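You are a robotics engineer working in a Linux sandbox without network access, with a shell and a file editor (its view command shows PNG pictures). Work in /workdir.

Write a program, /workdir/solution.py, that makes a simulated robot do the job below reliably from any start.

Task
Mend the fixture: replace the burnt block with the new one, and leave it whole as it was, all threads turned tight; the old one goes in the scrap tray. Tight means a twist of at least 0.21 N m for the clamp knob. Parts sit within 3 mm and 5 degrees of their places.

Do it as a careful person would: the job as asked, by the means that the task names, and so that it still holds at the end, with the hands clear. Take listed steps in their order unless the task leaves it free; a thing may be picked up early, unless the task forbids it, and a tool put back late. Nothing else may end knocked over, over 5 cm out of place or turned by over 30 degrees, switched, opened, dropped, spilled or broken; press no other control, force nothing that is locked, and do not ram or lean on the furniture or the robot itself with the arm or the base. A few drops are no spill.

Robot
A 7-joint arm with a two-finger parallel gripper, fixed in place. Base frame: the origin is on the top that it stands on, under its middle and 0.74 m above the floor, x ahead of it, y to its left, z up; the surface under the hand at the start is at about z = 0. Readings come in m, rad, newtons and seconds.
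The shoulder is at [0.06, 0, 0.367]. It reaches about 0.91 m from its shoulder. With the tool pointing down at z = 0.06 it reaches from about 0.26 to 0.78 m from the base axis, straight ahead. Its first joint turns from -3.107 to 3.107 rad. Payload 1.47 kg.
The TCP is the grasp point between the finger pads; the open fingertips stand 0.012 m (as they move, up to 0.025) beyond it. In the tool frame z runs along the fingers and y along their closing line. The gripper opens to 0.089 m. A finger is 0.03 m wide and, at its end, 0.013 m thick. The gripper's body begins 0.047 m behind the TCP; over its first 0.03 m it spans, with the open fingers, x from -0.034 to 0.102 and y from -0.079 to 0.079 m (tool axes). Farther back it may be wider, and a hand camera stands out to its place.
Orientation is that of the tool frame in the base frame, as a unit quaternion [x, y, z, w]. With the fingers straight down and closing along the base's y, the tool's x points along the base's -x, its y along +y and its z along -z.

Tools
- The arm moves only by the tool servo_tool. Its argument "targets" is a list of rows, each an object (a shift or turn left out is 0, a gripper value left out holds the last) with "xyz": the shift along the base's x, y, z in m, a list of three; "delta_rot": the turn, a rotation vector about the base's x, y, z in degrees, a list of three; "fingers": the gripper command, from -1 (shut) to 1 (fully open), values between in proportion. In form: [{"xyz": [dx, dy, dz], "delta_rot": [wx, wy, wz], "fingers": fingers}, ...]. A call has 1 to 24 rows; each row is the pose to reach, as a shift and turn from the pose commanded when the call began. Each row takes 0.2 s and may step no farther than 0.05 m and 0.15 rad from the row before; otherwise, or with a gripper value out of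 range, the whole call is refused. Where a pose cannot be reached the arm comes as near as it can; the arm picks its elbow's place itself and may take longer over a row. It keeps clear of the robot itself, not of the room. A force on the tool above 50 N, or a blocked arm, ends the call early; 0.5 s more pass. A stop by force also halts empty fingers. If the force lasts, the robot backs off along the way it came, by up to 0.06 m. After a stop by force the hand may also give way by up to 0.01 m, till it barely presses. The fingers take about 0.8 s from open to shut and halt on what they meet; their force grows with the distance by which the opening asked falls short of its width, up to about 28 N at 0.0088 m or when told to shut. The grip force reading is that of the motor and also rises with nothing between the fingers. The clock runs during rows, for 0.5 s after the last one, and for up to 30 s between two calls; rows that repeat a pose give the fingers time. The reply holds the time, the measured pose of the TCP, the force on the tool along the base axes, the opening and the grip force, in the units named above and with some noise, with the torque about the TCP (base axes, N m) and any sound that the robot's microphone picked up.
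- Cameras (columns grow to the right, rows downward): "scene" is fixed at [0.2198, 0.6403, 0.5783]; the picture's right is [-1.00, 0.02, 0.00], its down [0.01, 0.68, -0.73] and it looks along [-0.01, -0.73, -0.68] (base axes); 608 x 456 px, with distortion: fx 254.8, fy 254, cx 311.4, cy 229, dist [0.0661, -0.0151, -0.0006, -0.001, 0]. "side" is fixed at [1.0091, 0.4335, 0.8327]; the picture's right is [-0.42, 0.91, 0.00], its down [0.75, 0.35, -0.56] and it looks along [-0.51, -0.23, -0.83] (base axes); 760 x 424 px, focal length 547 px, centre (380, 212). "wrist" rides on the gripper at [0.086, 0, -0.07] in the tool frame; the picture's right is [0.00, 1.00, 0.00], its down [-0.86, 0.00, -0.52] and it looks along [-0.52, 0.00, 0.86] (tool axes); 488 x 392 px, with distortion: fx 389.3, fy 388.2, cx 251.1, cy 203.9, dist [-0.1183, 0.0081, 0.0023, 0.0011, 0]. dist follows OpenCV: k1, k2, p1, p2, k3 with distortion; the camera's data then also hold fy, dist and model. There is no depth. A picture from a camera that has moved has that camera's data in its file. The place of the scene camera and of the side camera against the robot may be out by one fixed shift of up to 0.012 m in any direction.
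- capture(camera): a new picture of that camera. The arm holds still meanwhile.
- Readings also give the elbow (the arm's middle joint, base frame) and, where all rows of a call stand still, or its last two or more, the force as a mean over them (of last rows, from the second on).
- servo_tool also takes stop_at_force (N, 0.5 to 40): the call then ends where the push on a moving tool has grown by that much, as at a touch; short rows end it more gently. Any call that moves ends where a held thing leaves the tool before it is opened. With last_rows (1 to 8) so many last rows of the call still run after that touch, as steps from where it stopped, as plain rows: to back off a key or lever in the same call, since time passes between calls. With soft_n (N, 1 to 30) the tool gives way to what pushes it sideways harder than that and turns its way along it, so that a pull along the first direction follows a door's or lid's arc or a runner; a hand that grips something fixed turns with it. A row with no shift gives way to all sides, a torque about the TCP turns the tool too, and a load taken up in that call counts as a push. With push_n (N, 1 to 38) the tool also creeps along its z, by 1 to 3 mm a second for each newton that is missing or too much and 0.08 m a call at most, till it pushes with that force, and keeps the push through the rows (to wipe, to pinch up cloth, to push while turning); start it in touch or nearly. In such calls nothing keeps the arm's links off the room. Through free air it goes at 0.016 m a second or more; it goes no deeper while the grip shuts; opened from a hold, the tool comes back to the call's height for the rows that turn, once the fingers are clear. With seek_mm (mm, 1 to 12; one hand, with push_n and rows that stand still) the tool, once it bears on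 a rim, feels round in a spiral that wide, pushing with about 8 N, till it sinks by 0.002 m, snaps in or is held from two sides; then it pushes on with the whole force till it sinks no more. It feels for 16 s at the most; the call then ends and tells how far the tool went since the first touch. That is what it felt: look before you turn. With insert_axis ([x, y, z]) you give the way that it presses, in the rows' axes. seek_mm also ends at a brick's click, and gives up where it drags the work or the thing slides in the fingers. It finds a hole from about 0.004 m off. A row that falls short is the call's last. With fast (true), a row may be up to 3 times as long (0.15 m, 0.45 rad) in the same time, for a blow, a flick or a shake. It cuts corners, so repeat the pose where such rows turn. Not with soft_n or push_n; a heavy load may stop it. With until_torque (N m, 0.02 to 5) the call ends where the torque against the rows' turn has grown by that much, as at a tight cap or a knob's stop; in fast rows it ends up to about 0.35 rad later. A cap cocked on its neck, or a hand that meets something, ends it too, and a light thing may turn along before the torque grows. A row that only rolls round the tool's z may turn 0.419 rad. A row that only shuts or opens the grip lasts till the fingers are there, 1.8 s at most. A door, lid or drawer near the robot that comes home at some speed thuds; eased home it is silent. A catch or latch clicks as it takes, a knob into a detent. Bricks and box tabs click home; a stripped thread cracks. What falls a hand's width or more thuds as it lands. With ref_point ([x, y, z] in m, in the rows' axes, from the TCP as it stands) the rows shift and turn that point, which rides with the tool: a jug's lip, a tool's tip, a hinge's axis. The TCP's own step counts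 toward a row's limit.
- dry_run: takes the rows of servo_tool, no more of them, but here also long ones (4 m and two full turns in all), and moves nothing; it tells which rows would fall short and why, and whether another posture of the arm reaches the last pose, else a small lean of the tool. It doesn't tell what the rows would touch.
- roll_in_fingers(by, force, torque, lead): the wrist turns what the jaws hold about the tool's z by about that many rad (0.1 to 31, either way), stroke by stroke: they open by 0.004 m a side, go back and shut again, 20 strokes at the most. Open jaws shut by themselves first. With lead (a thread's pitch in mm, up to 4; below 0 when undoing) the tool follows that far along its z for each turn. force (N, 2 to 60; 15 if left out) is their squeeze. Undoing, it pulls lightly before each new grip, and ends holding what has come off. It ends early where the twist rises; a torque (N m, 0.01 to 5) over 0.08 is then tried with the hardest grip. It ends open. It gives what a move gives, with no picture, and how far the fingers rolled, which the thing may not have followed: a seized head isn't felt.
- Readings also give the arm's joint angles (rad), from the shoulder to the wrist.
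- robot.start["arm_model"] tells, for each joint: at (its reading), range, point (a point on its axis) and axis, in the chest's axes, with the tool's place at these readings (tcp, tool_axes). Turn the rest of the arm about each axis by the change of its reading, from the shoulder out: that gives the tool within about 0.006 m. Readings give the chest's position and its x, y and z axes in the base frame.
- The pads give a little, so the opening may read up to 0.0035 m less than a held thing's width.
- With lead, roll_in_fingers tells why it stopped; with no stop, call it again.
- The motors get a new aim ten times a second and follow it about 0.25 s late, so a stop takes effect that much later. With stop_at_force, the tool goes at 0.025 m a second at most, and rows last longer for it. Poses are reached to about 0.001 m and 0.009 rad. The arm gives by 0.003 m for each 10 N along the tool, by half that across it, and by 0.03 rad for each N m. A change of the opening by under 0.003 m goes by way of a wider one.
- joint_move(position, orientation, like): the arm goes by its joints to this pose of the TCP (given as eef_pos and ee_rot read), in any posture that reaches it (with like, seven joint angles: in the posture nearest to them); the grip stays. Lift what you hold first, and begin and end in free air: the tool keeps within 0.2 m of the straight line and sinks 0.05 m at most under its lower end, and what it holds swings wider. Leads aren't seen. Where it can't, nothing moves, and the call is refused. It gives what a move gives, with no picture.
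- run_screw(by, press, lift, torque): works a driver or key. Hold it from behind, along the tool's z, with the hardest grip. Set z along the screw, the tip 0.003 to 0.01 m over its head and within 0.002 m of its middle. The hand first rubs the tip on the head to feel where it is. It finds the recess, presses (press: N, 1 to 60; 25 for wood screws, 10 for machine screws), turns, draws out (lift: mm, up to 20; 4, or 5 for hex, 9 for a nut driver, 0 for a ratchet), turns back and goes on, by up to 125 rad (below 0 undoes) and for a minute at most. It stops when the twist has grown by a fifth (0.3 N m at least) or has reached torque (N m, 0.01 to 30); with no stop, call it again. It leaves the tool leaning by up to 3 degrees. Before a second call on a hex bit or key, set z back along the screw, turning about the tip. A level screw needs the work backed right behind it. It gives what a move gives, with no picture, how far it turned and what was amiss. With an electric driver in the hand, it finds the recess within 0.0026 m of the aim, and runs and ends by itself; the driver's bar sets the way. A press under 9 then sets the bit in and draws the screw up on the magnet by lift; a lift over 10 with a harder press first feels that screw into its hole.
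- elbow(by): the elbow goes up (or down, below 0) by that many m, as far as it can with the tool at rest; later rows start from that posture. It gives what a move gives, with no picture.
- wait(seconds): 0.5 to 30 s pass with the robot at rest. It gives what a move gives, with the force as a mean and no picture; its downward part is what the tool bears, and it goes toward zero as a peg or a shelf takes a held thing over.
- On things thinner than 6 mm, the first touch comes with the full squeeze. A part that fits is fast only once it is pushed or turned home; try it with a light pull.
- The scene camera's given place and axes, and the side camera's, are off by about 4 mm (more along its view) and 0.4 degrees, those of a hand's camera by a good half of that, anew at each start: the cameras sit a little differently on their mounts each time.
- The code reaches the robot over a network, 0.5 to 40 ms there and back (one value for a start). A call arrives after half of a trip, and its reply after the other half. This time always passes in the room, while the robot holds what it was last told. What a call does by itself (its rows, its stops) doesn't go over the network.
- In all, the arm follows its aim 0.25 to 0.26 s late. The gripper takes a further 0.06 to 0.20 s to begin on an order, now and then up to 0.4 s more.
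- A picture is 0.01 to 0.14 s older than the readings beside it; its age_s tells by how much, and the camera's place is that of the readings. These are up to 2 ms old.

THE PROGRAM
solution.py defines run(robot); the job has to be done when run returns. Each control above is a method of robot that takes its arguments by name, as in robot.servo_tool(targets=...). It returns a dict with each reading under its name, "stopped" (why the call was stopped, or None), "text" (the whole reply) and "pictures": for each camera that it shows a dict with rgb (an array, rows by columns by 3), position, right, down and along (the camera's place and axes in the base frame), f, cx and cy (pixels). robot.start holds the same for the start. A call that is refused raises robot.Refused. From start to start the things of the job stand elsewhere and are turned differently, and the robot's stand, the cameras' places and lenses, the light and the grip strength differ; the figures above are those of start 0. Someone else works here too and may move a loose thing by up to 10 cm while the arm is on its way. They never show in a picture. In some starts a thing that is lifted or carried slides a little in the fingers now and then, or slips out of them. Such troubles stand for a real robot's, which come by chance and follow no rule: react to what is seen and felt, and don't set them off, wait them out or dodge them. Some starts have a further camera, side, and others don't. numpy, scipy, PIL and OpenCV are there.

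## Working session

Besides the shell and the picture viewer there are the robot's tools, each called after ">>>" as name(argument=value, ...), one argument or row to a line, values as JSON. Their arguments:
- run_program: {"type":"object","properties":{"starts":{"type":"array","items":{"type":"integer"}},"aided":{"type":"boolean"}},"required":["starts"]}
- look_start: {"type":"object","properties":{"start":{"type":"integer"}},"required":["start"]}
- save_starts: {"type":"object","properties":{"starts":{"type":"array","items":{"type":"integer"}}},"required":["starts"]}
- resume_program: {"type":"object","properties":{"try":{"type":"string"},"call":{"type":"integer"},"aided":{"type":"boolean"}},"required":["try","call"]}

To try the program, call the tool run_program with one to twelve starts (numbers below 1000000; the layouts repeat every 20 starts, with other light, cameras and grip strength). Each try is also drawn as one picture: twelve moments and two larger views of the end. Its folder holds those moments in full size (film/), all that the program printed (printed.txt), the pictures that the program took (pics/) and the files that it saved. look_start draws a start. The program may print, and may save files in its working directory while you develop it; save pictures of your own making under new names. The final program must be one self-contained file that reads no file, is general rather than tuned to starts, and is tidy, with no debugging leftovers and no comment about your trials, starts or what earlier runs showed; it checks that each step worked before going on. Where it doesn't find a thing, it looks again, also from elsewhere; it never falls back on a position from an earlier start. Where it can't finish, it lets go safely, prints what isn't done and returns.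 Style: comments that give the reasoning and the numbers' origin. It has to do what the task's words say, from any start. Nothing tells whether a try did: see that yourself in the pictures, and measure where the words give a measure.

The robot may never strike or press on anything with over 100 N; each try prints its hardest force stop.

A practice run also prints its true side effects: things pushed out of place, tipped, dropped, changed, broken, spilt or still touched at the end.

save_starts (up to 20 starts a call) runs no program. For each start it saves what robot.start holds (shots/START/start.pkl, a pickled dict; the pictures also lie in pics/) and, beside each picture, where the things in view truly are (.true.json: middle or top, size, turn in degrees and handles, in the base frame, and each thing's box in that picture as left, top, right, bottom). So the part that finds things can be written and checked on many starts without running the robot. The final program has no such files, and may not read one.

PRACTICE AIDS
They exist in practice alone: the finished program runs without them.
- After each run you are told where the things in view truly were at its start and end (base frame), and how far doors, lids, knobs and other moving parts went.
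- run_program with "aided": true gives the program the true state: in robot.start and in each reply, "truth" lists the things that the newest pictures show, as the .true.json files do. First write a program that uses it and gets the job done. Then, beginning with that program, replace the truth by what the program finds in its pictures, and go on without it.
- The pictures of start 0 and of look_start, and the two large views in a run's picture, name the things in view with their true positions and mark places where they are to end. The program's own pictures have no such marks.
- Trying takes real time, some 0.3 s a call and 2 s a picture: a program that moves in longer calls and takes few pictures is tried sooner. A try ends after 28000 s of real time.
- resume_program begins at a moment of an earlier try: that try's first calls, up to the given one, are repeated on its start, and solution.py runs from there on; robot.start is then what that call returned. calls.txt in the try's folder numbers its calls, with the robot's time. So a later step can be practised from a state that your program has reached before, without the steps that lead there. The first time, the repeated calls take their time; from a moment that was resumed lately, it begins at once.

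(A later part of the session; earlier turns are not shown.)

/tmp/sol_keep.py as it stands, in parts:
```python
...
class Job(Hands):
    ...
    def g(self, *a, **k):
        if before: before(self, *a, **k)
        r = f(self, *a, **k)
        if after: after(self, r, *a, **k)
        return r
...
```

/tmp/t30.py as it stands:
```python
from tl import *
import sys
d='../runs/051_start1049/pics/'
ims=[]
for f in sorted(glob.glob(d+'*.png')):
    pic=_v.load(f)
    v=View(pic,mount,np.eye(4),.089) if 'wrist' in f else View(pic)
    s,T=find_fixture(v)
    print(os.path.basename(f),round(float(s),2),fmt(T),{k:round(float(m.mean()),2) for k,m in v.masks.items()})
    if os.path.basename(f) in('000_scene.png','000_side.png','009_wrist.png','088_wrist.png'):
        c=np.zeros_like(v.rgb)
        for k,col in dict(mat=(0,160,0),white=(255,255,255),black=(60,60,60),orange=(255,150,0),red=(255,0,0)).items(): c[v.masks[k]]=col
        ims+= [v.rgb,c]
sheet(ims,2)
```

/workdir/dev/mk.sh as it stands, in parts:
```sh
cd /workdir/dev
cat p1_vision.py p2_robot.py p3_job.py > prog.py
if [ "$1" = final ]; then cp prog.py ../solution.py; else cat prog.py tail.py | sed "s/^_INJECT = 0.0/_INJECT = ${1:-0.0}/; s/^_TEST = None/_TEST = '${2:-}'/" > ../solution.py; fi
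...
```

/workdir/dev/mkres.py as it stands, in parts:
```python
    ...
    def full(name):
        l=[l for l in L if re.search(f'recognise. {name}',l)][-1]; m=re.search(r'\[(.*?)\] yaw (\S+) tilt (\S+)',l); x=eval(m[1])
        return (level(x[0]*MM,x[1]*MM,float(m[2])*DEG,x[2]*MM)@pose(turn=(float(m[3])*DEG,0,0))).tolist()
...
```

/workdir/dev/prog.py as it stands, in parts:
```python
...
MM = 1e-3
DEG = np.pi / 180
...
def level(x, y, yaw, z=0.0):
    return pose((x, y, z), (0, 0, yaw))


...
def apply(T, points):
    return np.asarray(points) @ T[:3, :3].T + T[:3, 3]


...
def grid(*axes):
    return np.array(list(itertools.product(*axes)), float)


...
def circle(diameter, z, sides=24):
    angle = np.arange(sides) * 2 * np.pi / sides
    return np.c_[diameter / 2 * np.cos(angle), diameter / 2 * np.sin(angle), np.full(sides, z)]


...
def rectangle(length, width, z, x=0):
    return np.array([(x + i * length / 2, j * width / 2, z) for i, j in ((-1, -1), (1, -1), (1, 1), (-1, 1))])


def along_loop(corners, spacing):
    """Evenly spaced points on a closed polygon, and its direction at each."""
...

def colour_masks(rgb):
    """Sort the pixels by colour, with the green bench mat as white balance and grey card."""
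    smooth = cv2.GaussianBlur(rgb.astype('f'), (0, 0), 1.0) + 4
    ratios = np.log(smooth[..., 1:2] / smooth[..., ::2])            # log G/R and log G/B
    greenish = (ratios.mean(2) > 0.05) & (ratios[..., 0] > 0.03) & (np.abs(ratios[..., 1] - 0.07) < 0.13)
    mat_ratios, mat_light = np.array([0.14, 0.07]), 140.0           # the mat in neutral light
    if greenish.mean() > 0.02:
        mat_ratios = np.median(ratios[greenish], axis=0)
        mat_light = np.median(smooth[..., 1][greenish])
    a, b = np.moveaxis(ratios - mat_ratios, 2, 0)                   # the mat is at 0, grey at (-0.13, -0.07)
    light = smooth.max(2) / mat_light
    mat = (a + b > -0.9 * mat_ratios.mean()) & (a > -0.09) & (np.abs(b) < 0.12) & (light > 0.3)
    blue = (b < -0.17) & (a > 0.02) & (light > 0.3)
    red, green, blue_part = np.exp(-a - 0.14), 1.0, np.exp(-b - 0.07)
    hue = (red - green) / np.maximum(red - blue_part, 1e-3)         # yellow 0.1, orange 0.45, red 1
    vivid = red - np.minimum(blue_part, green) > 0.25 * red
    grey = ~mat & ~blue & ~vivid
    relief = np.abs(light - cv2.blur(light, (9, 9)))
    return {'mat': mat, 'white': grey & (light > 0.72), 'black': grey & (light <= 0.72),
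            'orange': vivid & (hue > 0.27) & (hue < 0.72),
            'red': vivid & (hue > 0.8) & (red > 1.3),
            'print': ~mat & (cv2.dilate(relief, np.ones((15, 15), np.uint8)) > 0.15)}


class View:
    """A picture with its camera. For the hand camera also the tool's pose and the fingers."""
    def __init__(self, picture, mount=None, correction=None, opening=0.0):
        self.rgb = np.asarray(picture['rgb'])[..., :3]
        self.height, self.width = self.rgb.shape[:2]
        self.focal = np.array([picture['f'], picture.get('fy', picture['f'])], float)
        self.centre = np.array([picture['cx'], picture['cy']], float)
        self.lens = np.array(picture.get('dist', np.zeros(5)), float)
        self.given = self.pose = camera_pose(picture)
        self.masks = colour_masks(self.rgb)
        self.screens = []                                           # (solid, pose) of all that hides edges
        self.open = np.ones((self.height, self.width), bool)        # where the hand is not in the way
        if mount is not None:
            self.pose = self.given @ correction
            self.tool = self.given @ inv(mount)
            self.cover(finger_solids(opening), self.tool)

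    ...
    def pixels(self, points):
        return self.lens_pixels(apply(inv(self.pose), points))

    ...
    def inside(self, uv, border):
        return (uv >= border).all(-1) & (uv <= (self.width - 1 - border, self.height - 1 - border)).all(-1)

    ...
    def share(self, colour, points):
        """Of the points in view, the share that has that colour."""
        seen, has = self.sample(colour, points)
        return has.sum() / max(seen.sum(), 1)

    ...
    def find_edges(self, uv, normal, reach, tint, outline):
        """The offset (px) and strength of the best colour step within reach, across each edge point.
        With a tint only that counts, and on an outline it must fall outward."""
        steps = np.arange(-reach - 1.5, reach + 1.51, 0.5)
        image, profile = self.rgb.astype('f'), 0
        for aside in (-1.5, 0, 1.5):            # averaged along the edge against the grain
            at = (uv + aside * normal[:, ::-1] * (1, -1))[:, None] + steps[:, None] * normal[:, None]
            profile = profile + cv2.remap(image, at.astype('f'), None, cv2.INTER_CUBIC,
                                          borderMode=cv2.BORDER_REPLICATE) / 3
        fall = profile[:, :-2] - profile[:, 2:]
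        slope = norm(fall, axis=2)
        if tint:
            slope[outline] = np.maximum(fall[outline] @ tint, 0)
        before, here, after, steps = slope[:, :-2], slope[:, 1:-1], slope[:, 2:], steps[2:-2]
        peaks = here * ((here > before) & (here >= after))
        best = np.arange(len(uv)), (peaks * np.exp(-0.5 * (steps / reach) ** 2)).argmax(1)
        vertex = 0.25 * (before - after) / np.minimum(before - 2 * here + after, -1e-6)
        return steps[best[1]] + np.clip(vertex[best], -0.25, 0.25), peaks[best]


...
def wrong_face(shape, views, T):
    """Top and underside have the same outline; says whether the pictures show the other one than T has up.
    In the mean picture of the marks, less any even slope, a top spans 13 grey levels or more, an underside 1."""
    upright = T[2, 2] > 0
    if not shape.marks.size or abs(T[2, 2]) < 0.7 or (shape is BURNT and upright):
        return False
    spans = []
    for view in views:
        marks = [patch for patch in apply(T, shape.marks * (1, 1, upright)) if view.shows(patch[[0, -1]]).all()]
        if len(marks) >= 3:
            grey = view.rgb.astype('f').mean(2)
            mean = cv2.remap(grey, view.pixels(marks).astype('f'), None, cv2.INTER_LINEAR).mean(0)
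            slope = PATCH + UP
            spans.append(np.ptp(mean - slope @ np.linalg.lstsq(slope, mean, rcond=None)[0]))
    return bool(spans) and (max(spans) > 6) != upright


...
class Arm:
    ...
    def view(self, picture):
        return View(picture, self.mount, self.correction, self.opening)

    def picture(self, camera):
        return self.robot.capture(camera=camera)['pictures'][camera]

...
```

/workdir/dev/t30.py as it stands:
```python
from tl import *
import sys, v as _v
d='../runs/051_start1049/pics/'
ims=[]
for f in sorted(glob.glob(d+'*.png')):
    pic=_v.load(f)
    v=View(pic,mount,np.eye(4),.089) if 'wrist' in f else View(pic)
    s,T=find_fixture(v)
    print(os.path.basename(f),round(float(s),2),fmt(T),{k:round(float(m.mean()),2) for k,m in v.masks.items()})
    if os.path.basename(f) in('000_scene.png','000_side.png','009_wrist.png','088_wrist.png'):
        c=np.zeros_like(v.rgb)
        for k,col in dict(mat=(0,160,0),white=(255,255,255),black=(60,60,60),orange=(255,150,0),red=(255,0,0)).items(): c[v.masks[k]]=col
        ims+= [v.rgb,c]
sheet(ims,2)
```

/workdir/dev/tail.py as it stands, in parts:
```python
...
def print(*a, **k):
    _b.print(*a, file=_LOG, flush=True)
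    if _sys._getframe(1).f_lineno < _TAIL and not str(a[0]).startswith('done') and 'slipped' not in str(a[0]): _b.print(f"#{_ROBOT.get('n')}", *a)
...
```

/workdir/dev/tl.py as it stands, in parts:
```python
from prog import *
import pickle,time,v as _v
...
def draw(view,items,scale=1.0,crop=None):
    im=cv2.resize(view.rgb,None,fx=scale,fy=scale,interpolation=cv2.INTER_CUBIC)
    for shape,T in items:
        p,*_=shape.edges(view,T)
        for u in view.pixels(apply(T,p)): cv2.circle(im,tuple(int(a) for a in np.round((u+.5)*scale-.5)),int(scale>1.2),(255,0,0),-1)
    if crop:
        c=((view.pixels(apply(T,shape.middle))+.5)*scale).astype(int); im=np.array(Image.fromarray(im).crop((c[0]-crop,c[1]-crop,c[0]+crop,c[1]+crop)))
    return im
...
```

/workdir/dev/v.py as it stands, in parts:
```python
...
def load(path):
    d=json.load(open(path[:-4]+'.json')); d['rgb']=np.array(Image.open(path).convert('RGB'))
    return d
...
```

>>> save_starts(
  starts=[5040,5041,5042,5043,5044,5045,5046,5047,5048,5049,5050,5051,5052,5053,5054,5055,5056,5057,5058,5059],
)

```text
shots/5040: start.pkl, pics/000_scene.true.json, pics/000_wrist.true.json, pics/000_side.true.json
shots/5041: start.pkl, pics/000_scene.true.json, pics/000_wrist.true.json, pics/000_side.true.json
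shots/5042: start.pkl, pics/000_scene.true.json, pics/000_wrist.true.json, pics/000_side.true.json
shots/5043: start.pkl, pics/000_scene.true.json, pics/000_wrist.true.json, pics/000_side.true.json
shots/5044: start.pkl, pics/000_scene.true.json, pics/000_wrist.true.json, pics/000_side.true.json
shots/5045: start.pkl, pics/000_scene.true.json, pics/000_wrist.true.json, pics/000_side.true.json
start 5046: the simulator could not run this start; take another
shots/5047: start.pkl, pics/000_scene.true.json, pics/000_wrist.true.json, pics/000_side.true.json
shots/5048: start.pkl, pics/000_scene.true.json, pics/000_wrist.true.json, pics/000_side.true.json
shots/5049: start.pkl, pics/000_scene.true.json, pics/000_wrist.true.json, pics/000_side.true.json
shots/5050: start.pkl, pics/000_scene.true.json, pics/000_wrist.true.json, pics/000_side.true.json
shots/5051: start.pkl, pics/000_scene.true.json, pics/000_wrist.true.json, pics/000_side.true.json
shots/5052: start.pkl, pics/000_scene.true.json, pics/000_wrist.true.json, pics/000_side.true.json
shots/5053: start.pkl, pics/000_scene.true.json, pics/000_wrist.true.json, pics/000_side.true.json
shots/5054: start.pkl, pics/000_scene.true.json, pics/000_wrist.true.json, pics/000_side.true.json
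shots/5055: start.pkl, pics/000_scene.true.json, pics/000_wrist.true.json, pics/000_side.true.json
shots/5056: start.pkl, pics/000_scene.true.json, pics/000_wrist.true.json, pics/000_side.true.json
shots/5057: start.pkl, pics/000_scene.true.json, pics/000_wrist.true.json, pics/000_side.true.json
shots/5058: start.pkl, pics/000_scene.true.json, pics/000_wrist.true.json, pics/000_side.true.json
shots/5059: start.pkl, pics/000_scene.true.json, pics/000_wrist.true.json, pics/000_side.true.json
```

>>> save_starts(
  starts=[5060,5061,5062,5063,5064,5065,5066,5067,5068,5069,5070,5071,5072,5073,5074,5075,5076,5077,5078,5079],
)

```text
shots/5060: start.pkl, pics/000_scene.true.json, pics/000_wrist.true.json, pics/000_side.true.json
shots/5061: start.pkl, pics/000_scene.true.json, pics/000_wrist.true.json, pics/000_side.true.json
shots/5062: start.pkl, pics/000_scene.true.json, pics/000_wrist.true.json, pics/000_side.true.json
shots/5063: start.pkl, pics/000_scene.true.json, pics/000_wrist.true.json, pics/000_side.true.json
shots/5064: start.pkl, pics/000_scene.true.json, pics/000_wrist.true.json, pics/000_side.true.json
shots/5065: start.pkl, pics/000_scene.true.json, pics/000_wrist.true.json, pics/000_side.true.json
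shots/5066: start.pkl, pics/000_scene.true.json, pics/000_wrist.true.json, pics/000_side.true.json
shots/5067: start.pkl, pics/000_scene.true.json, pics/000_wrist.true.json, pics/000_side.true.json
shots/5068: start.pkl, pics/000_scene.true.json, pics/000_wrist.true.json, pics/000_side.true.json
shots/5069: start.pkl, pics/000_scene.true.json, pics/000_wrist.true.json, pics/000_side.true.json
shots/5070: start.pkl, pics/000_scene.true.json, pics/000_wrist.true.json, pics/000_side.true.json
shots/5071: start.pkl, pics/000_scene.true.json, pics/000_wrist.true.json, pics/000_side.true.json
shots/5072: start.pkl, pics/000_scene.true.json, pics/000_wrist.true.json, pics/000_side.true.json
shots/5073: start.pkl, pics/000_scene.true.json, pics/000_wrist.true.json, pics/000_side.true.json
shots/5074: start.pkl, pics/000_scene.true.json, pics/000_wrist.true.json, pics/000_side.true.json
shots/5075: start.pkl, pics/000_scene.true.json, pics/000_wrist.true.json, pics/000_side.true.json
shots/5076: start.pkl, pics/000_scene.true.json, pics/000_wrist.true.json, pics/000_side.true.json
shots/5077: start.pkl, pics/000_scene.true.json, pics/000_wrist.true.json, pics/000_side.true.json
shots/5078: start.pkl, pics/000_scene.true.json, pics/000_wrist.true.json, pics/000_side.true.json
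shots/5079: start.pkl, pics/000_scene.true.json, pics/000_wrist.true.json, pics/000_side.true.json
```

>>> save_starts(
  starts=[5080,5081,5082,5083,5084,5085,5086,5087,5088,5089,5090,5091,5092,5093,5094,5095,5096,5097,5098,5099],
)

```text
shots/5080: start.pkl, pics/000_scene.true.json, pics/000_wrist.true.json, pics/000_side.true.json
shots/5081: start.pkl, pics/000_scene.true.json, pics/000_wrist.true.json, pics/000_side.true.json
shots/5082: start.pkl, pics/000_scene.true.json, pics/000_wrist.true.json, pics/000_side.true.json
shots/5083: start.pkl, pics/000_scene.true.json, pics/000_wrist.true.json, pics/000_side.true.json
shots/5084: start.pkl, pics/000_scene.true.json, pics/000_wrist.true.json, pics/000_side.true.json
shots/5085: start.pkl, pics/000_scene.true.json, pics/000_wrist.true.json, pics/000_side.true.json
shots/5086: start.pkl, pics/000_scene.true.json, pics/000_wrist.true.json, pics/000_side.true.json
shots/5087: start.pkl, pics/000_scene.true.json, pics/000_wrist.true.json, pics/000_side.true.json
shots/5088: start.pkl, pics/000_scene.true.json, pics/000_wrist.true.json, pics/000_side.true.json
shots/5089: start.pkl, pics/000_scene.true.json, pics/000_wrist.true.json, pics/000_side.true.json
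shots/5090: start.pkl, pics/000_scene.true.json, pics/000_wrist.true.json, pics/000_side.true.json
shots/5091: start.pkl, pics/000_scene.true.json, pics/000_wrist.true.json, pics/000_side.true.json
shots/5092: start.pkl, pics/000_scene.true.json, pics/000_wrist.true.json, pics/000_side.true.json
shots/5093: start.pkl, pics/000_scene.true.json, pics/000_wrist.true.json, pics/000_side.true.json
shots/5094: start.pkl, pics/000_scene.true.json, pics/000_wrist.true.json, pics/000_side.true.json
start 5095: the simulator could not run this start; take another
shots/5096: start.pkl, pics/000_scene.true.json, pics/000_wrist.true.json, pics/000_side.true.json
shots/5097: start.pkl, pics/000_scene.true.json, pics/000_wrist.true.json, pics/000_side.true.json
shots/5098: start.pkl, pics/000_scene.true.json, pics/000_wrist.true.json, pics/000_side.true.json
shots/5099: start.pkl, pics/000_scene.true.json, pics/000_wrist.true.json, pics/000_side.true.json
```

```bash
cd /workdir; cat shots/5001/pics/000_wrist.true.json | head -c 1200; echo; cat shots/5001/pics/000_wrist.json; python3 -c "import matplotlib; print(matplotlib.__version__)"
```

```text
{"time_s": 0.0, "things": [{"name": "block", "centre": [0.25, 0.428, 0.026], "size": [0.044, 0.03, 0.02], "yaw": 90.0, "tilt": 0, "foot_top_z": [0.016, 0.036], "box": [348, 127, 380, 145]}, {"name": "block", "centre": [0.278, 0.273, 0.013], "size": [0.044, 0.03, 0.02], "yaw": 7.0, "tilt": 8, "foot_top_z": [0.0, 0.026], "box": [207, 129, 239, 171]}, {"name": "guide plate", "centre": [0.25, 0.48, 0.036], "size": [0.174, 0.054, 0.012], "yaw": 90.0, "tilt": 0, "foot_top_z": [0.03, 0.042], "box": [328, 110, 496, 163]}, {"name": "clamp knob", "centre": [0.25, 0.48, 0.057], "size": [0.032, 0.032, 0.03], "yaw": 90.0, "tilt": 0, "foot_top_z": [0.042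, 0.072], "box": [403, 131, 439, 164]}, {"name": "burnt block", "centre": [0.25, 0.532, 0.026], "size": [0.044, 0.03, 0.02], "yaw": 90.0, "tilt": 0, "foot_top_z": [0.016, 0.036], "box": [440, 129, 471, 147]}, {"name": "scrap", "top": [0.24, 0.752, 0.004], "size": [0.124, 0.104], "yaw": 103.0}, {"name": "exchange stand", "centre": [0.339, 0.253, 0.005], "size": [0.084, 0.08, 0.009], "yaw": 90.0, "tilt": 0, "foot_top_z": [0.0, 0.009], "box": [173, 164, 243, 220]}, {"name": "fixture leaflet", "centre": [-0.019, 0.557, 0.133], "size": [0.42, 0.193, 0
{"position": [0.0997, 0.3066, 0.4198], "right": [0.0006, 1.0, -0.0011], "down": [0.8562, 0.0001, 0.5167], "along": [0.5167, -0.0013, -0.8562], "f": 389.3, "cx": 251.1, "cy": 203.9, "fy": 388.2, "dist": [-0.1183, 0.0081, 0.0023, 0.0011, 0], "model": "radial", "age_s": 0.042}Traceback (most recent call last):
  File "<string>", line 1, in <module>
    import matplotlib; print(matplotlib.__version__)
    ^^^^^^^^^^^^^^^^^
ModuleNotFoundError: No module named 'matplotlib'
```

```bash
cd /workdir/dev; cat > t31.py <<'E'
from tl import *
import sys, v as _v
rows=[]
for s in sorted(os.listdir('../shots'),key=int):
    if not os.path.exists(f'../shots/{s}/start.pkl'): continue
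    st=pickle.load(open(f'../shots/{s}/start.pkl','rb'))
    th={}
    for c in st['pictures']:
        for t in json.load(open(f'../shots/{s}/pics/000_{c}.true.json'))['things']: th[t['name']]=t
    if 'guide plate' not in th: continue
    F=level(*th['guide plate']['centre'][:2],th['guide plate']['yaw']*DEG)
    ring=np.vstack([along_loop(rectangle(*sz,0),5)[0] for sz in((270,140),(280,150),(290,160))])*MM
    white=grid((-78,-62,-46,-30,30,46,62,78),(-23,23),(42,))*MM
    for c,pic in st['pictures'].items():
        v=View(pic,mount,np.eye(4),.089) if c=='wrist' else View(pic)
        sm=cv2.GaussianBlur(v.rgb.astype('f'),(0,0),1.0)+4
        def med(P):
            uv=v.pixels(apply(F,P)); ok=v.inside(uv,3); u=uv[ok].round().astype(int); u=u[v.open[u[:,1],u[:,0]]]
            if len(u)<0.3*len(P): return np.full(3,np.nan)
            p=sm[u[:,1],u[:,0]]; return np.r_[np.median(np.log(p[:,1:2]/p[:,::2]),0),np.median(p[:,1])]
        m,w=med(ring),med(white)
        rows.append((int(s),c,*m,*w,v.masks['mat'].mean(),v.share('mat',apply(F,ring))))
pickle.dump(rows,open('/tmp/rows.pkl','wb'))
A=np.array([r[2:] for r in rows]); ok=~np.isnan(A[:,0])
np.set_printoptions(precision=3,suppress=True,linewidth=150)
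for c in('wrist','scene','side'):
    k=ok&np.array([r[1]==c for r in rows]); print(c,k.sum())
    B=A[k]; print(np.nanpercentile(np.c_[B[:,:3],B[:,0]+B[:,1],B[:,0]-B[:,1],B[:,3:5]-B[:,:2],B[:,5]/B[:,2]],[0,2,10,50,90,98,100],axis=0))
for r in rows:
    if not np.isnan(r[2]) and r[-1]<0.6: print(r[:2],np.array(r[2:]))
im=np.full((700,700,3),255,np.uint8)
f=lambda a,b:(int(250+a*1000),int(400-b*1000))
cv2.line(im,f(-1,0),f(1,0),(0,0,0));cv2.line(im,f(0,-1),f(0,1),(0,0,0))
for t in np.arange(-.3,.5,.1): cv2.circle(im,f(t,0),3,(0,0,0));cv2.circle(im,f(0,t),3,(0,0,0))
for r in rows:
    if not np.isnan(r[2]): cv2.circle(im,f(r[2],r[3]),2,dict(wrist=(0,160,0),scene=(0,0,255),side=(255,0,0))[r[1]],-1)
    if not np.isnan(r[5]): cv2.circle(im,f(r[5],r[6]),2,(150,150,150),-1)
Image.fromarray(im).save('/tmp/a.png')
E
OMP_NUM_THREADS=1 python3 t31.py
```

```text
wrist 116
[[  0.038  -0.013 109.703   0.138  -0.074  -0.136  -0.079   0.677]
 [  0.064   0.001 111.737   0.147  -0.057  -0.134  -0.075   1.081]
 [  0.094   0.033 124.138   0.169  -0.011  -0.13   -0.072   1.21 ]
 [  0.136   0.067 142.336   0.208   0.071  -0.125  -0.069   1.327]
 [  0.184   0.111 166.647   0.241   0.15   -0.112  -0.062   1.367]
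 [  0.206   0.139 180.09    0.261   0.186  -0.069  -0.017   1.384]
 [  0.248   0.15  189.461   0.268   0.261  -0.023  -0.006   1.704]]
scene 143
[[  0.07   -0.011 101.413   0.146  -0.134  -0.131  -0.16    0.535]
 [  0.085   0.001 112.226   0.153  -0.042  -0.127  -0.151   0.715]
 [  0.099   0.028 121.615   0.176  -0.009  -0.124  -0.111   0.812]
 [  0.134   0.068 139.215   0.206   0.066  -0.114  -0.076   1.128]
 [  0.183   0.112 159.562   0.24    0.157  -0.091  -0.064   1.297]
 [  0.208   0.141 180.919   0.251   0.186  -0.065  -0.052   1.33 ]
 [  0.214   0.247 194.134   0.36    0.209  -0.047  -0.045   1.343]]
side 143
[[  0.065  -0.016  79.328   0.132  -0.064  -0.134  -0.186   0.501]
 [  0.082  -0.001 110.825   0.154  -0.048  -0.132  -0.146   0.588]
 [  0.106   0.027 121.398   0.176   0.002  -0.129  -0.101   0.926]
 [  0.14    0.068 136.95    0.212   0.07   -0.122  -0.073   1.238]
 [  0.181   0.106 162.424   0.241   0.141  -0.099  -0.067   1.347]
 [  0.228   0.138 169.738   0.272   0.231  -0.062  -0.065   1.371]
 [  0.291   0.144 183.784   0.283   0.3    -0.047  -0.034   1.387]]
(5025, 'wrist') [  0.101   0.058 164.704  -0.035   0.041 111.478   0.56    0.487]
(5027, 'wrist') [  0.118   0.024 110.568   0.013  -0.032 188.376   0.488   0.553]
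(5064, 'scene') [  0.113   0.247 142.164  -0.007   0.161 183.398   0.009   0.002]
(5067, 'wrist') [  0.151   0.055 130.233   0.097   0.029 143.593   0.428   0.57 ]
```

View /tmp/a.png

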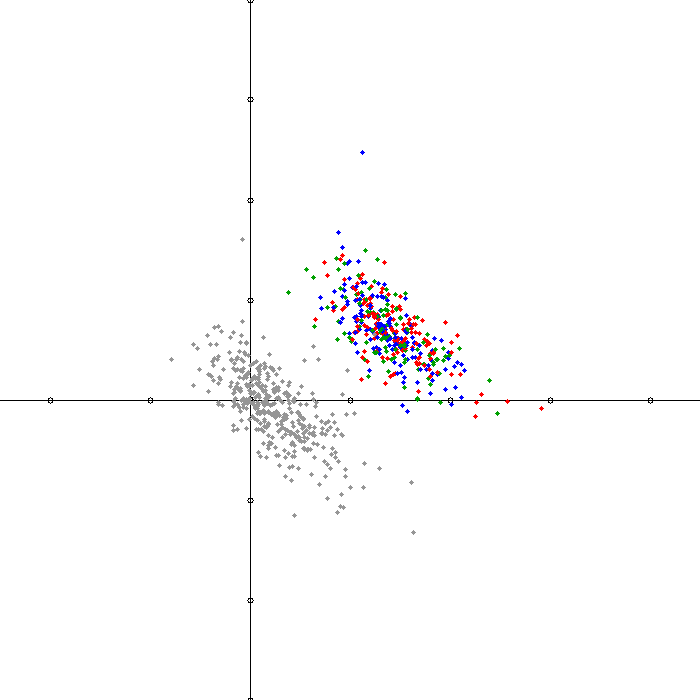

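```bash
cd /workdir/dev; cat > t32.py <<'E'
from tl import *
import sys, v as _v
np.set_printoptions(precision=3,suppress=True,linewidth=150)
# every picture of every run: spread of the mat's colour within one try
def greenest(rgb):
    sm=cv2.GaussianBlur(rgb.astype('f'),(0,0),1.5)[::4,::4]+4
    r=np.log(sm[...,1:2]/sm[...,::2]).reshape(-1,2); ok=(sm[...,1].ravel()>60)&(r.sum(1)>0.11)&(np.abs(r[:,0]-r[:,1]-0.07)<0.6)
    return np.r_[np.median(r[ok],0),np.median(sm[...,1].ravel()[ok]),ok.mean()] if ok.mean()>0.05 else np.full(4,np.nan)
out=[]
for run in sorted(os.listdir('../runs')):
    fs=sorted(glob.glob(f'../runs/{run}/pics/*wrist.png'))
    if len(fs)<20 or not run[:3].isdigit() or int(run[:3])<35: continue
    A=np.array([greenest(np.array(Image.open(f).convert('RGB'))) for f in fs[::2]])
    out.append((run,np.nanmedian(A,0),np.nanpercentile(A,95,axis=0)-np.nanpercentile(A,5,axis=0),np.isnan(A[:,0]).mean()))
seen=set()
for run,m,s,n in sorted(out,key=lambda o:-abs(o[1][0]-o[1][1]-0.07))[:14]:
    print(run,m,s,round(n,2))
print(len(out),np.percentile([o[2] for o in out],[50,90,100],axis=0))
E
OMP_NUM_THREADS=1 python3 t32.py
```

```text
051_start1049 [  0.306  -0.079 153.636   0.488] [ 0.008  0.004 46.252  0.234] 0.0
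038_start219 [  0.189  -0.    123.319   0.589] [ 0.011  0.007 25.991  0.369] 0.0
038_start218 [  0.093   0.138 136.948   0.532] [ 0.006  0.01  41.539  0.222] 0.0
044_start257 [  0.071   0.116 149.084   0.615] [ 0.008  0.012 56.021  0.316] 0.0
043_start257 [  0.073   0.117 148.479   0.472] [ 0.008  0.005 37.374  0.245] 0.0
038_start206 [  0.205   0.024 131.662   0.487] [ 0.016  0.002 26.454  0.412] 0.0
051_start1046 [  0.081   0.119 139.38    0.436] [ 0.008  0.007 22.438  0.389] 0.0
049_start274 [  0.209   0.036 138.975   0.583] [ 0.012  0.005 31.177  0.319] 0.0
051_start1047 [  0.101   0.127 121.75    0.533] [ 0.01   0.011 29.945  0.375] 0.0
048_start260 [  0.099   0.124 146.031   0.55 ] [ 0.01   0.005 31.614  0.356] 0.0
050_start294 [  0.193   0.033 137.341   0.571] [ 0.01   0.008 30.609  0.319] 0.0
037_start1015 [  0.183   0.023 159.686   0.539] [ 0.009  0.01  38.662  0.327] 0.0
051_start1040 [  0.072   0.09  115.418   0.525] [ 0.012  0.007 14.724  0.299] 0.0
043_start222 [  0.101   0.109 130.214   0.511] [ 0.014  0.014 43.914  0.393] 0.0
69 [[ 0.011  0.008 30.609  0.319]
 [ 0.015  0.012 45.375  0.401]
 [ 0.022  0.014 56.021  0.464]]
```

```bash
cd /workdir/dev; cat > t33.py <<'E'
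from tl import *
import sys, v as _v
np.set_printoptions(precision=3,suppress=True,linewidth=170)
files=sorted(glob.glob('../shots/*/pics/*.png'))
for run in sorted(os.listdir('../runs')):
    if run[:3].isdigit() and int(run[:3])>=43: files+=sorted(glob.glob(f'../runs/{run}/pics/*.png'))[1::3]
out=[]
for f in files:
    if '1049' in f or '5064/pics/000_scene' in f: continue
    rgb=np.array(Image.open(f).convert('RGB'))
    m=colour_masks(rgb)
    sm=cv2.GaussianBlur(rgb.astype('f'),(0,0),1.0)+4
    r=np.log(sm[...,1:2]/sm[...,::2]); g=r.sum(2)
    plain=(np.abs(r)<0.4).all(2)
    if m['mat'].mean()<0.03: print('little mat',f,m['mat'].mean(),np.percentile(g[plain],[3,5,10,50,90,97])); continue
    gm=np.median(g[m['mat']])
    out.append((f,'wrist' in f,*(np.percentile(g[plain],[2,3,5,10])-gm),m['mat'].mean(),np.percentile(g[m['mat']],10)-gm))
for w in(True,False):
    A=np.array([o[2:] for o in out if o[1]==w]); print(w,len(A)); print(np.percentile(A,[0,1,10,50,90,99,100],axis=0))
for o in sorted(out,key=lambda o:o[4])[:4]+sorted(out,key=lambda o:o[4])[-4:]: print(o[0],np.array(o[2:]))
E
OMP_NUM_THREADS=1 python3 t33.py
```

```text
True 708
[[-0.46  -0.397 -0.369 -0.336  0.054 -0.068]
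 [-0.39  -0.368 -0.344 -0.307  0.22  -0.046]
 [-0.345 -0.328 -0.305 -0.267  0.371 -0.032]
 [-0.308 -0.294 -0.274 -0.244  0.53  -0.02 ]
 [-0.283 -0.269 -0.252 -0.226  0.663 -0.015]
 [-0.266 -0.256 -0.235 -0.197  0.814 -0.011]
 [-0.253 -0.243 -0.229 -0.1    0.866 -0.009]]
False 322
[[-0.373 -0.362 -0.342 -0.279  0.051 -0.049]
 [-0.358 -0.341 -0.314 -0.252  0.069 -0.044]
 [-0.334 -0.316 -0.287 -0.235  0.141 -0.033]
 [-0.298 -0.276 -0.248 -0.222  0.269 -0.023]
 [-0.262 -0.247 -0.225 -0.211  0.344 -0.017]
 [-0.25  -0.23  -0.215 -0.205  0.43  -0.014]
 [-0.235 -0.224 -0.208 -0.199  0.452 -0.013]]
../runs/051_start1047/pics/247_wrist.png [-0.408 -0.394 -0.369 -0.31   0.477 -0.029]
../runs/043_start222/pics/349_wrist.png [-0.406 -0.39  -0.367 -0.325  0.562 -0.033]
../runs/044_start241/pics/155_wrist.png [-0.406 -0.385 -0.362 -0.329  0.56  -0.044]
../runs/051_start1045/pics/132_wrist.png [-0.395 -0.378 -0.359 -0.336  0.543 -0.034]
../runs/043_start252/pics/238_side.png [-0.26  -0.244 -0.214 -0.207  0.356 -0.017]
../shots/5039/pics/000_side.png [-0.253 -0.224 -0.213 -0.209  0.266 -0.016]
../shots/5072/pics/000_side.png [-0.258 -0.235 -0.209 -0.199  0.317 -0.041]
../shots/5006/pics/000_scene.png [-0.266 -0.226 -0.208 -0.199  0.13  -0.033]
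```

```bash
cd /workdir/dev; cat > t34.py <<'E'
from tl import *
import sys, v as _v
np.set_printoptions(precision=2,suppress=True,linewidth=170)
def quality(f):
    rgb=np.array(Image.open(f).convert('RGB')); g=rgb.astype('f').mean(2)
    sm=cv2.GaussianBlur(rgb.astype('f'),(0,0),1.5)+4
    r=np.log(sm[...,1:2]/sm[...,::2]); gr=r.sum(2); plain=(np.abs(r)<0.4).all(2)
    mat=plain&(gr>np.percentile(gr[plain],5)+0.18)
    mat=cv2.erode(mat.astype(np.uint8),np.ones((9,9),np.uint8))>0
    if mat.mean()<0.02: return None
    noise=1.48*np.median(np.abs((g-cv2.GaussianBlur(g,(0,0),2))[mat]))
    def grad(s):
        b=cv2.GaussianBlur(g,(0,0),s); return np.hypot(cv2.Sobel(b,5,1,0),cv2.Sobel(b,5,0,1))
    a,b=grad(0.5),grad(3)
    top=b>np.percentile(b,97)
    sharp=np.percentile(a[top],90)/np.percentile(b[top],60)
    return noise,sharp,np.median(sm[...,1][mat]),*np.median(r[mat],0)
if __name__=='__main__':
    Q={}
    for s in sorted(os.listdir('../shots'),key=int):
        f=f'../shots/{s}/pics/000_wrist.png'
        if os.path.exists(f) and (q:=quality(f)): Q[int(s)]=q
    tried={}
    for run in sorted(os.listdir('../runs')):
        f=f'../runs/{run}/pics/000_wrist.png'
        if run[:3].isdigit() and int(run[:3])>=30 and os.path.exists(f) and (q:=quality(f)): tried[int(run.split('start')[1].split('_')[0])]=q
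    for name,D in(('saved',Q),('tried',tried)):
        A=np.array(list(D.values())); print(name,len(A)); print(np.percentile(A,[0,2,10,50,90,98,100],axis=0))
    for k,n in enumerate(['noise','sharp','light','G/R','G/B']):
        o=sorted(Q,key=lambda s:Q[s][k]); print(n,[(s,round(float(Q[s][k]),2)) for s in o[:4]+o[-4:]])
    print(np.array(tried[1049]))
E
OMP_NUM_THREADS=1 python3 t34.py
```

```text
saved 143
[[  0.64   2.83  86.25   0.04  -0.01]
 [  0.66   2.9  110.43   0.06   0.  ]
 [  0.67   3.2  119.4    0.09   0.03]
 [  0.71   3.65 141.72   0.13   0.07]
 [  0.78   4.15 166.68   0.18   0.11]
 [  0.83   4.73 180.19   0.2    0.14]
 [  0.94   4.81 186.93   0.25   0.15]]
tried 56
[[  0.64   2.91 102.43   0.07  -0.08]
 [  0.65   3.04 110.72   0.07   0.  ]
 [  0.66   3.24 125.26   0.09   0.03]
 [  0.72   3.72 143.2    0.14   0.08]
 [  0.78   4.3  177.35   0.19   0.12]
 [  0.84   4.45 185.67   0.2    0.13]
 [  0.91   4.55 203.82   0.3    0.14]]
noise [(5047, 0.64), (27, 0.65), (7, 0.65), (30, 0.66), (5016, 0.83), (5000, 0.84), (5088, 0.86), (5038, 0.94)]
sharp [(5055, 2.83), (83, 2.84), (5019, 2.9), (5079, 2.9), (5038, 4.72), (17, 4.76), (5025, 4.78), (5040, 4.81)]
light [(5002, 86.25), (5054, 106.42), (5074, 108.42), (5034, 110.82), (8, 179.27), (3, 185.03), (5088, 186.9), (5012, 186.93)]
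G/R [(5022, 0.04), (5056, 0.04), (5094, 0.06), (5017, 0.06), (5066, 0.2), (5034, 0.21), (6, 0.24), (5008, 0.25)]
G/B [(5008, -0.01), (5045, -0.0), (35, -0.0), (5000, 0.0), (5052, 0.14), (5012, 0.14), (5009, 0.15), (5044, 0.15)]
[  0.68   3.71 172.98   0.3   -0.08]
```

```bash
cd /workdir/dev; cp prog.py /tmp/prog_old.py; grep -n "\.rgb\|colour_masks" p1_vision.py p2_robot.py p3_job.py tail.py sim.py | head -20; cat > /tmp/e.py <<'E'
import sys; sys.path.insert(0,'/workdir/dev')
s=open('p1_vision.py').read()
a=s.index('def colour_masks(rgb):'); b=s.index("    blue = (b < -0.17)")
s=s[:a]+'''MAT_RATIOS = np.array([0.14, 0.07])     # log G/R and log G/B of the green bench mat in neutral light; grey has 0


def colour_ratios(rgb):
    smooth = cv2.GaussianBlur(rgb, (0, 0), 1.0) + 4         # the offset calms the ratios in dark places
    return smooth, np.log(smooth[..., 1:2] / smooth[..., ::2])


def white_balanced(rgb):
    """The picture less its colour cast, and the mat's brightness in it. A cast can be as strong as the mat's own
    colour, so the mat is taken to be the greenest of the large pale patches, if that stands out from grey."""
    smooth, ratios = colour_ratios(rgb)
    pale, greenness = (np.abs(ratios) < 0.45).all(2), ratios.sum(2)
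    least, most = np.percentile(greenness[pale], (5, 98))
    patch = pale & (greenness > most - 0.1)
    cast, light = np.median(ratios[patch], axis=0), 140.0   # the mat's usual brightness
    # Grey is put halfway between neutral and the least green; the mat is about 0.24 over that, paper 0.05.
    if cast.sum() - least / 2 > 0.145:
        cast, light = cast - MAT_RATIOS, np.median(smooth[..., 1][patch])
    return rgb * np.exp([cast[0], 0, cast[1]], dtype='f'), light


def colour_masks(rgb, mat_light):
    """Sort the pixels of a balanced picture by colour, with the mat as grey card."""
    smooth, ratios = colour_ratios(rgb)
    a, b = np.moveaxis(ratios - MAT_RATIOS, 2, 0)                   # the mat is at 0, grey at (-0.13, -0.07)
    light = smooth.max(2) / mat_light
    mat = (a + b > -0.095) & (a > -0.09) & (np.abs(b) < 0.12) & (light > 0.3)
'''+s[b:]
s=s.replace("""    red, green, blue_part = np.exp(-a - 0.14), 1.0, np.exp(-b - 0.07)
""","""    red, green, blue_part = np.exp(-ratios[..., 0]), 1.0, np.exp(-ratios[..., 1])
""")
s=s.replace("""        self.rgb = np.asarray(picture['rgb'])[..., :3]
""","""        self.rgb, mat_light = white_balanced(np.asarray(picture['rgb'], 'f')[..., :3])
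""")
s=s.replace("colour_masks(self.rgb)","colour_masks(self.rgb, mat_light)")
s=s.replace("image, profile = self.rgb.astype('f'), 0","profile = 0").replace("""cv2.remap(image, at.astype('f'), None""","""cv2.remap(self.rgb, at.astype('f'), None""")
s=s.replace("view.rgb.astype('f').mean(2)","view.rgb.mean(2)")
open('p1_vision.py','w').write(s)
t=open('tl.py').read().replace("cv2.resize(view.rgb,","cv2.resize(view.rgb.clip(0,255).astype(np.uint8),").replace("from prog import *","from prog import *",1)
open('tl.py','w').write(t)
E
python3 /tmp/e.py; cat p1_vision.py p2_robot.py p3_job.py > prog.py; grep -n "\.rgb" p?_*.py tail.py
cat > t35.py <<'E'
from tl import *
import sys, importlib.util
spec=importlib.util.spec_from_file_location('old','/tmp/prog_old.py'); old=importlib.util.module_from_spec(spec); spec.loader.exec_module(old)
np.set_printoptions(precision=3,suppress=True,linewidth=170)
files=sorted(glob.glob('../shots/*/pics/*.png'))
for run in sorted(os.listdir('../runs')):
    if run[:3].isdigit() and int(run[:3])>=43: files+=sorted(glob.glob(f'../runs/{run}/pics/*.png'))[1::3]
rng=np.random.default_rng(0); out=[]
K=['mat','white','black','orange','red']
for f in files:
    rgb=np.array(Image.open(f).convert('RGB'))
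    o=old.colour_masks(rgb); b,l=white_balanced(rgb.astype('f')); n=colour_masks(b,l)
    c=rng.uniform(-.17,.17,2); 
    r2=(rgb*np.exp([-c[0],0,-c[1]])/np.exp(max(0,*-c))**.5).clip(0,255).round().astype('f'); b2,l2=white_balanced(r2); m=colour_masks(b2,l2)
    sm,r=colour_ratios(rgb.astype('f')); pale=(np.abs(r)<.45).all(2); g=r.sum(2); least,most=np.percentile(g[pale],(5,98))
    out.append((f,c,np.median(r[pale&(g>most-.1)],0).sum()-least/2,*[(o[k]^n[k]).mean() for k in K],*[(m[k]^n[k]).mean() for k in K]))
A=np.array([o[2:] for o in out]); print(np.percentile(A,[0,1,50,90,99,100],axis=0))
for k in(3,4,6,8,9,11):
    print(k)
    for o in sorted([o for o in out if '1049' not in o[0] or k>7],key=lambda o:-o[k])[:3]: print('  ',o[0],o[1],np.array(o[2:]))
E
OMP_NUM_THREADS=1 python3 t35.py
```

```text
p1_vision.py:275:def colour_masks(rgb):
p1_vision.py:303:        self.rgb = np.asarray(picture['rgb'])[..., :3]
p1_vision.py:304:        self.height, self.width = self.rgb.shape[:2]
p1_vision.py:309:        self.masks = colour_masks(self.rgb)
p1_vision.py:380:        image, profile = self.rgb.astype('f'), 0
p1_vision.py:497:            grey = view.rgb.astype('f').mean(2)
p1_vision.py:319:        self.rgb, mat_light = white_balanced(np.asarray(picture['rgb'], 'f')[..., :3])
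p1_vision.py:320:        self.height, self.width = self.rgb.shape[:2]
p1_vision.py:325:        self.masks = colour_masks(self.rgb, mat_light)
p1_vision.py:399:            profile = profile + cv2.remap(self.rgb, at.astype('f'), None, cv2.INTER_CUBIC,
p1_vision.py:513:            grey = view.rgb.mean(2)
[[0.18  0.    0.    0.    0.    0.    0.    0.    0.    0.    0.   ]
 [0.195 0.    0.    0.001 0.    0.    0.    0.    0.    0.    0.   ]
 [0.237 0.002 0.004 0.005 0.    0.    0.001 0.002 0.003 0.    0.   ]
 [0.267 0.004 0.018 0.018 0.    0.    0.199 0.194 0.031 0.    0.   ]
 [0.286 0.017 0.174 0.116 0.    0.    0.659 0.639 0.247 0.008 0.004]
 [0.309 0.485 0.711 0.332 0.01  0.002 0.867 0.861 0.452 0.023 0.009]]
3
   ../shots/5064/pics/000_scene.png [-0.13  -0.025] [0.309 0.162 0.215 0.07  0.006 0.001 0.001 0.006 0.006 0.    0.   ]
   ../runs/050_start286/pics/130_wrist.png [-0.075  0.107] [0.244 0.018 0.002 0.017 0.    0.    0.004 0.    0.005 0.    0.   ]
   ../runs/049_start266/pics/137_wrist.png [0.034 0.165] [0.238 0.016 0.004 0.017 0.    0.    0.004 0.003 0.006 0.    0.   ]
4
   ../shots/35/pics/000_wrist.png [-0.104  0.009] [0.202 0.001 0.231 0.23  0.    0.    0.    0.002 0.002 0.    0.   ]
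   ../shots/5064/pics/000_scene.png [-0.13  -0.025] [0.309 0.162 0.215 0.07  0.006 0.001 0.001 0.006 0.006 0.    0.   ]
   ../shots/5069/pics/000_wrist.png [ 0.098 -0.106] [0.25  0.    0.117 0.117 0.    0.    0.    0.005 0.005 0.    0.   ]
6
   ../shots/5064/pics/000_scene.png [-0.13  -0.025] [0.309 0.162 0.215 0.07  0.006 0.001 0.001 0.006 0.006 0.    0.   ]
   ../runs/051_start1047/pics/158_wrist.png [-0.124  0.141] [0.277 0.001 0.001 0.001 0.    0.    0.    0.    0.    0.001 0.   ]
   ../runs/051_start1046/pics/152_wrist.png [-0.129  0.085] [0.249 0.001 0.    0.001 0.    0.    0.001 0.    0.001 0.    0.   ]
8
   ../runs/043_start224/pics/292_wrist.png [-0.077 -0.145] [0.229 0.001 0.    0.001 0.    0.    0.867 0.861 0.014 0.    0.   ]
   ../runs/051_start1045/pics/201_wrist.png [-0.167 -0.051] [0.244 0.002 0.    0.002 0.    0.    0.825 0.733 0.114 0.    0.   ]
   ../runs/051_start1041/pics/142_wrist.png [-0.043 -0.168] [0.246 0.    0.    0.    0.    0.    0.737 0.636 0.104 0.022 0.   ]
9
   ../runs/043_start224/pics/292_wrist.png [-0.077 -0.145] [0.229 0.001 0.    0.001 0.    0.    0.867 0.861 0.014 0.    0.   ]
   ../runs/051_start1043/pics/136_wrist.png [-0.082 -0.137] [0.244 0.003 0.003 0.006 0.    0.    0.694 0.742 0.038 0.023 0.003]
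   ../runs/051_start1045/pics/201_wrist.png [-0.167 -0.051] [0.244 0.002 0.    0.002 0.    0.    0.825 0.733 0.114 0.    0.   ]
11
   ../runs/051_start1043/pics/136_wrist.png [-0.082 -0.137] [0.244 0.003 0.003 0.006 0.    0.    0.694 0.742 0.038 0.023 0.003]
   ../runs/051_start1041/pics/142_wrist.png [-0.043 -0.168] [0.246 0.    0.    0.    0.    0.    0.737 0.636 0.104 0.022 0.   ]
   ../runs/043_start239/pics/313_wrist.png [-0.124 -0.132] [0.24  0.002 0.001 0.003 0.    0.    0.559 0.496 0.103 0.015 0.   ]
```

```bash
cd /workdir/dev; cat > /tmp/e.py <<'E'
s=open('p1_vision.py').read()
o="""    # Grey is put halfway between neutral and the least green; the mat is about 0.24 over that, paper 0.05.
    if cast.sum() - least / 2 > 0.145:
"""
n="""    # The mat is 0.2 greener than any grey, be that the neutral one or the least green of the picture.
    if cast.sum() > min(0.1, least + 0.19):
"""
assert o in s; open('p1_vision.py','w').write(s.replace(o,n))
E
python3 /tmp/e.py; cat p1_vision.py p2_robot.py p3_job.py > prog.py; OMP_NUM_THREADS=1 python3 t35.py; OMP_NUM_THREADS=1 python3 t30.py 2>&1 | cut -c1-75 | head -12
```

```text
[[0.18  0.    0.    0.    0.    0.    0.    0.    0.    0.    0.   ]
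 [0.195 0.    0.    0.001 0.    0.    0.    0.    0.    0.    0.   ]
 [0.237 0.002 0.004 0.005 0.    0.    0.001 0.002 0.003 0.    0.   ]
 [0.267 0.004 0.018 0.018 0.    0.    0.002 0.005 0.006 0.    0.   ]
 [0.286 0.017 0.174 0.116 0.    0.    0.004 0.011 0.013 0.    0.   ]
 [0.309 0.485 0.711 0.332 0.01  0.002 0.007 0.02  0.022 0.001 0.001]]
3
   ../shots/5064/pics/000_scene.png [-0.13  -0.025] [0.309 0.162 0.215 0.07  0.006 0.001 0.001 0.006 0.006 0.    0.   ]
   ../runs/050_start286/pics/130_wrist.png [-0.075  0.107] [0.244 0.018 0.002 0.017 0.    0.    0.004 0.    0.005 0.    0.   ]
   ../runs/049_start266/pics/137_wrist.png [0.034 0.165] [0.238 0.016 0.004 0.017 0.    0.    0.004 0.003 0.006 0.    0.   ]
4
   ../shots/35/pics/000_wrist.png [-0.104  0.009] [0.202 0.001 0.231 0.23  0.    0.    0.    0.002 0.002 0.    0.   ]
   ../shots/5064/pics/000_scene.png [-0.13  -0.025] [0.309 0.162 0.215 0.07  0.006 0.001 0.001 0.006 0.006 0.    0.   ]
   ../shots/5069/pics/000_wrist.png [ 0.098 -0.106] [0.25  0.    0.117 0.117 0.    0.    0.    0.005 0.005 0.    0.   ]
6
   ../shots/5064/pics/000_scene.png [-0.13  -0.025] [0.309 0.162 0.215 0.07  0.006 0.001 0.001 0.006 0.006 0.    0.   ]
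   ../runs/051_start1047/pics/158_wrist.png [-0.124  0.141] [0.277 0.001 0.001 0.001 0.    0.    0.    0.    0.    0.001 0.   ]
   ../runs/051_start1046/pics/152_wrist.png [-0.129  0.085] [0.249 0.001 0.    0.001 0.    0.    0.001 0.    0.001 0.    0.   ]
8
   ../runs/049_start266/pics/310_wrist.png [ 0.114 -0.01 ] [0.223 0.009 0.004 0.012 0.    0.    0.007 0.001 0.018 0.    0.   ]
   ../runs/049_start266/pics/172_wrist.png [ 0.011 -0.011] [0.227 0.005 0.002 0.005 0.    0.    0.005 0.002 0.007 0.    0.   ]
   ../runs/050_start281/pics/193_wrist.png [-0.167 -0.065] [0.217 0.006 0.002 0.005 0.    0.    0.005 0.002 0.005 0.    0.   ]
9
   ../shots/5047/pics/000_wrist.png [-0.085  0.148] [0.271 0.001 0.048 0.047 0.    0.    0.    0.02  0.02  0.    0.   ]
   ../runs/043_start239/pics/304_wrist.png [-0.028 -0.037] [0.219 0.003 0.006 0.007 0.    0.    0.001 0.019 0.02  0.    0.   ]
   ../shots/23/pics/000_wrist.png [ 0.075 -0.165] [0.238 0.    0.045 0.045 0.    0.    0.    0.019 0.019 0.    0.   ]
11
   ../runs/051_start1047/pics/158_wrist.png [-0.124  0.141] [0.277 0.001 0.001 0.001 0.    0.    0.    0.    0.    0.001 0.   ]
   ../runs/051_start1040/pics/173_wrist.png [-0.045 -0.081] [0.231 0.006 0.008 0.012 0.    0.    0.002 0.003 0.005 0.001 0.   ]
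   ../runs/051_start1042/pics/181_wrist.png [ 0.113 -0.021] [0.239 0.003 0.009 0.009 0.    0.    0.003 0.008 0.009 0.001 0.   ]
000_scene.png 0.97 [206. 426.   0.] yaw 90.0 tilt 0.0 {'mat': 0.34, 'white'
000_side.png 0.94 [198. 414.   0.] yaw 90.0 tilt 0.0 {'mat': 0.25, 'white':
000_wrist.png 0.4 [458. 258.   0.] yaw 90.0 tilt 0.0 {'mat': 0.3, 'white': 
006_wrist.png 0.86 [206. 430.   0.] yaw 90.0 tilt 0.0 {'mat': 0.44, 'white'
009_wrist.png 0.74 [202. 426.   0.] yaw 90.0 tilt 0.0 {'mat': 0.48, 'white'
011_wrist.png 0.88 [198. 430.   0.] yaw 90.0 tilt 0.0 {'mat': 0.44, 'white'
014_wrist.png 0.78 [202. 434.   0.] yaw 90.0 tilt 0.0 {'mat': 0.48, 'white'
017_wrist.png 0.52 [ 22. 566.   0.] yaw 95.0 tilt 0.0 {'mat': 0.34, 'white'
020_wrist.png 0.51 [194. 430.   0.] yaw 90.0 tilt 0.0 {'mat': 0.27, 'white'
023_wrist.png 0.98 [198. 426.   0.] yaw 90.0 tilt 0.0 {'mat': 0.46, 'white'
026_wrist.png 0.98 [202. 430.   0.] yaw 90.0 tilt 0.0 {'mat': 0.48, 'white'
027_scene.png 0.54 [454. 778.   0.] yaw 90.0 tilt 0.0 {'mat': 0.2, 'white':
```

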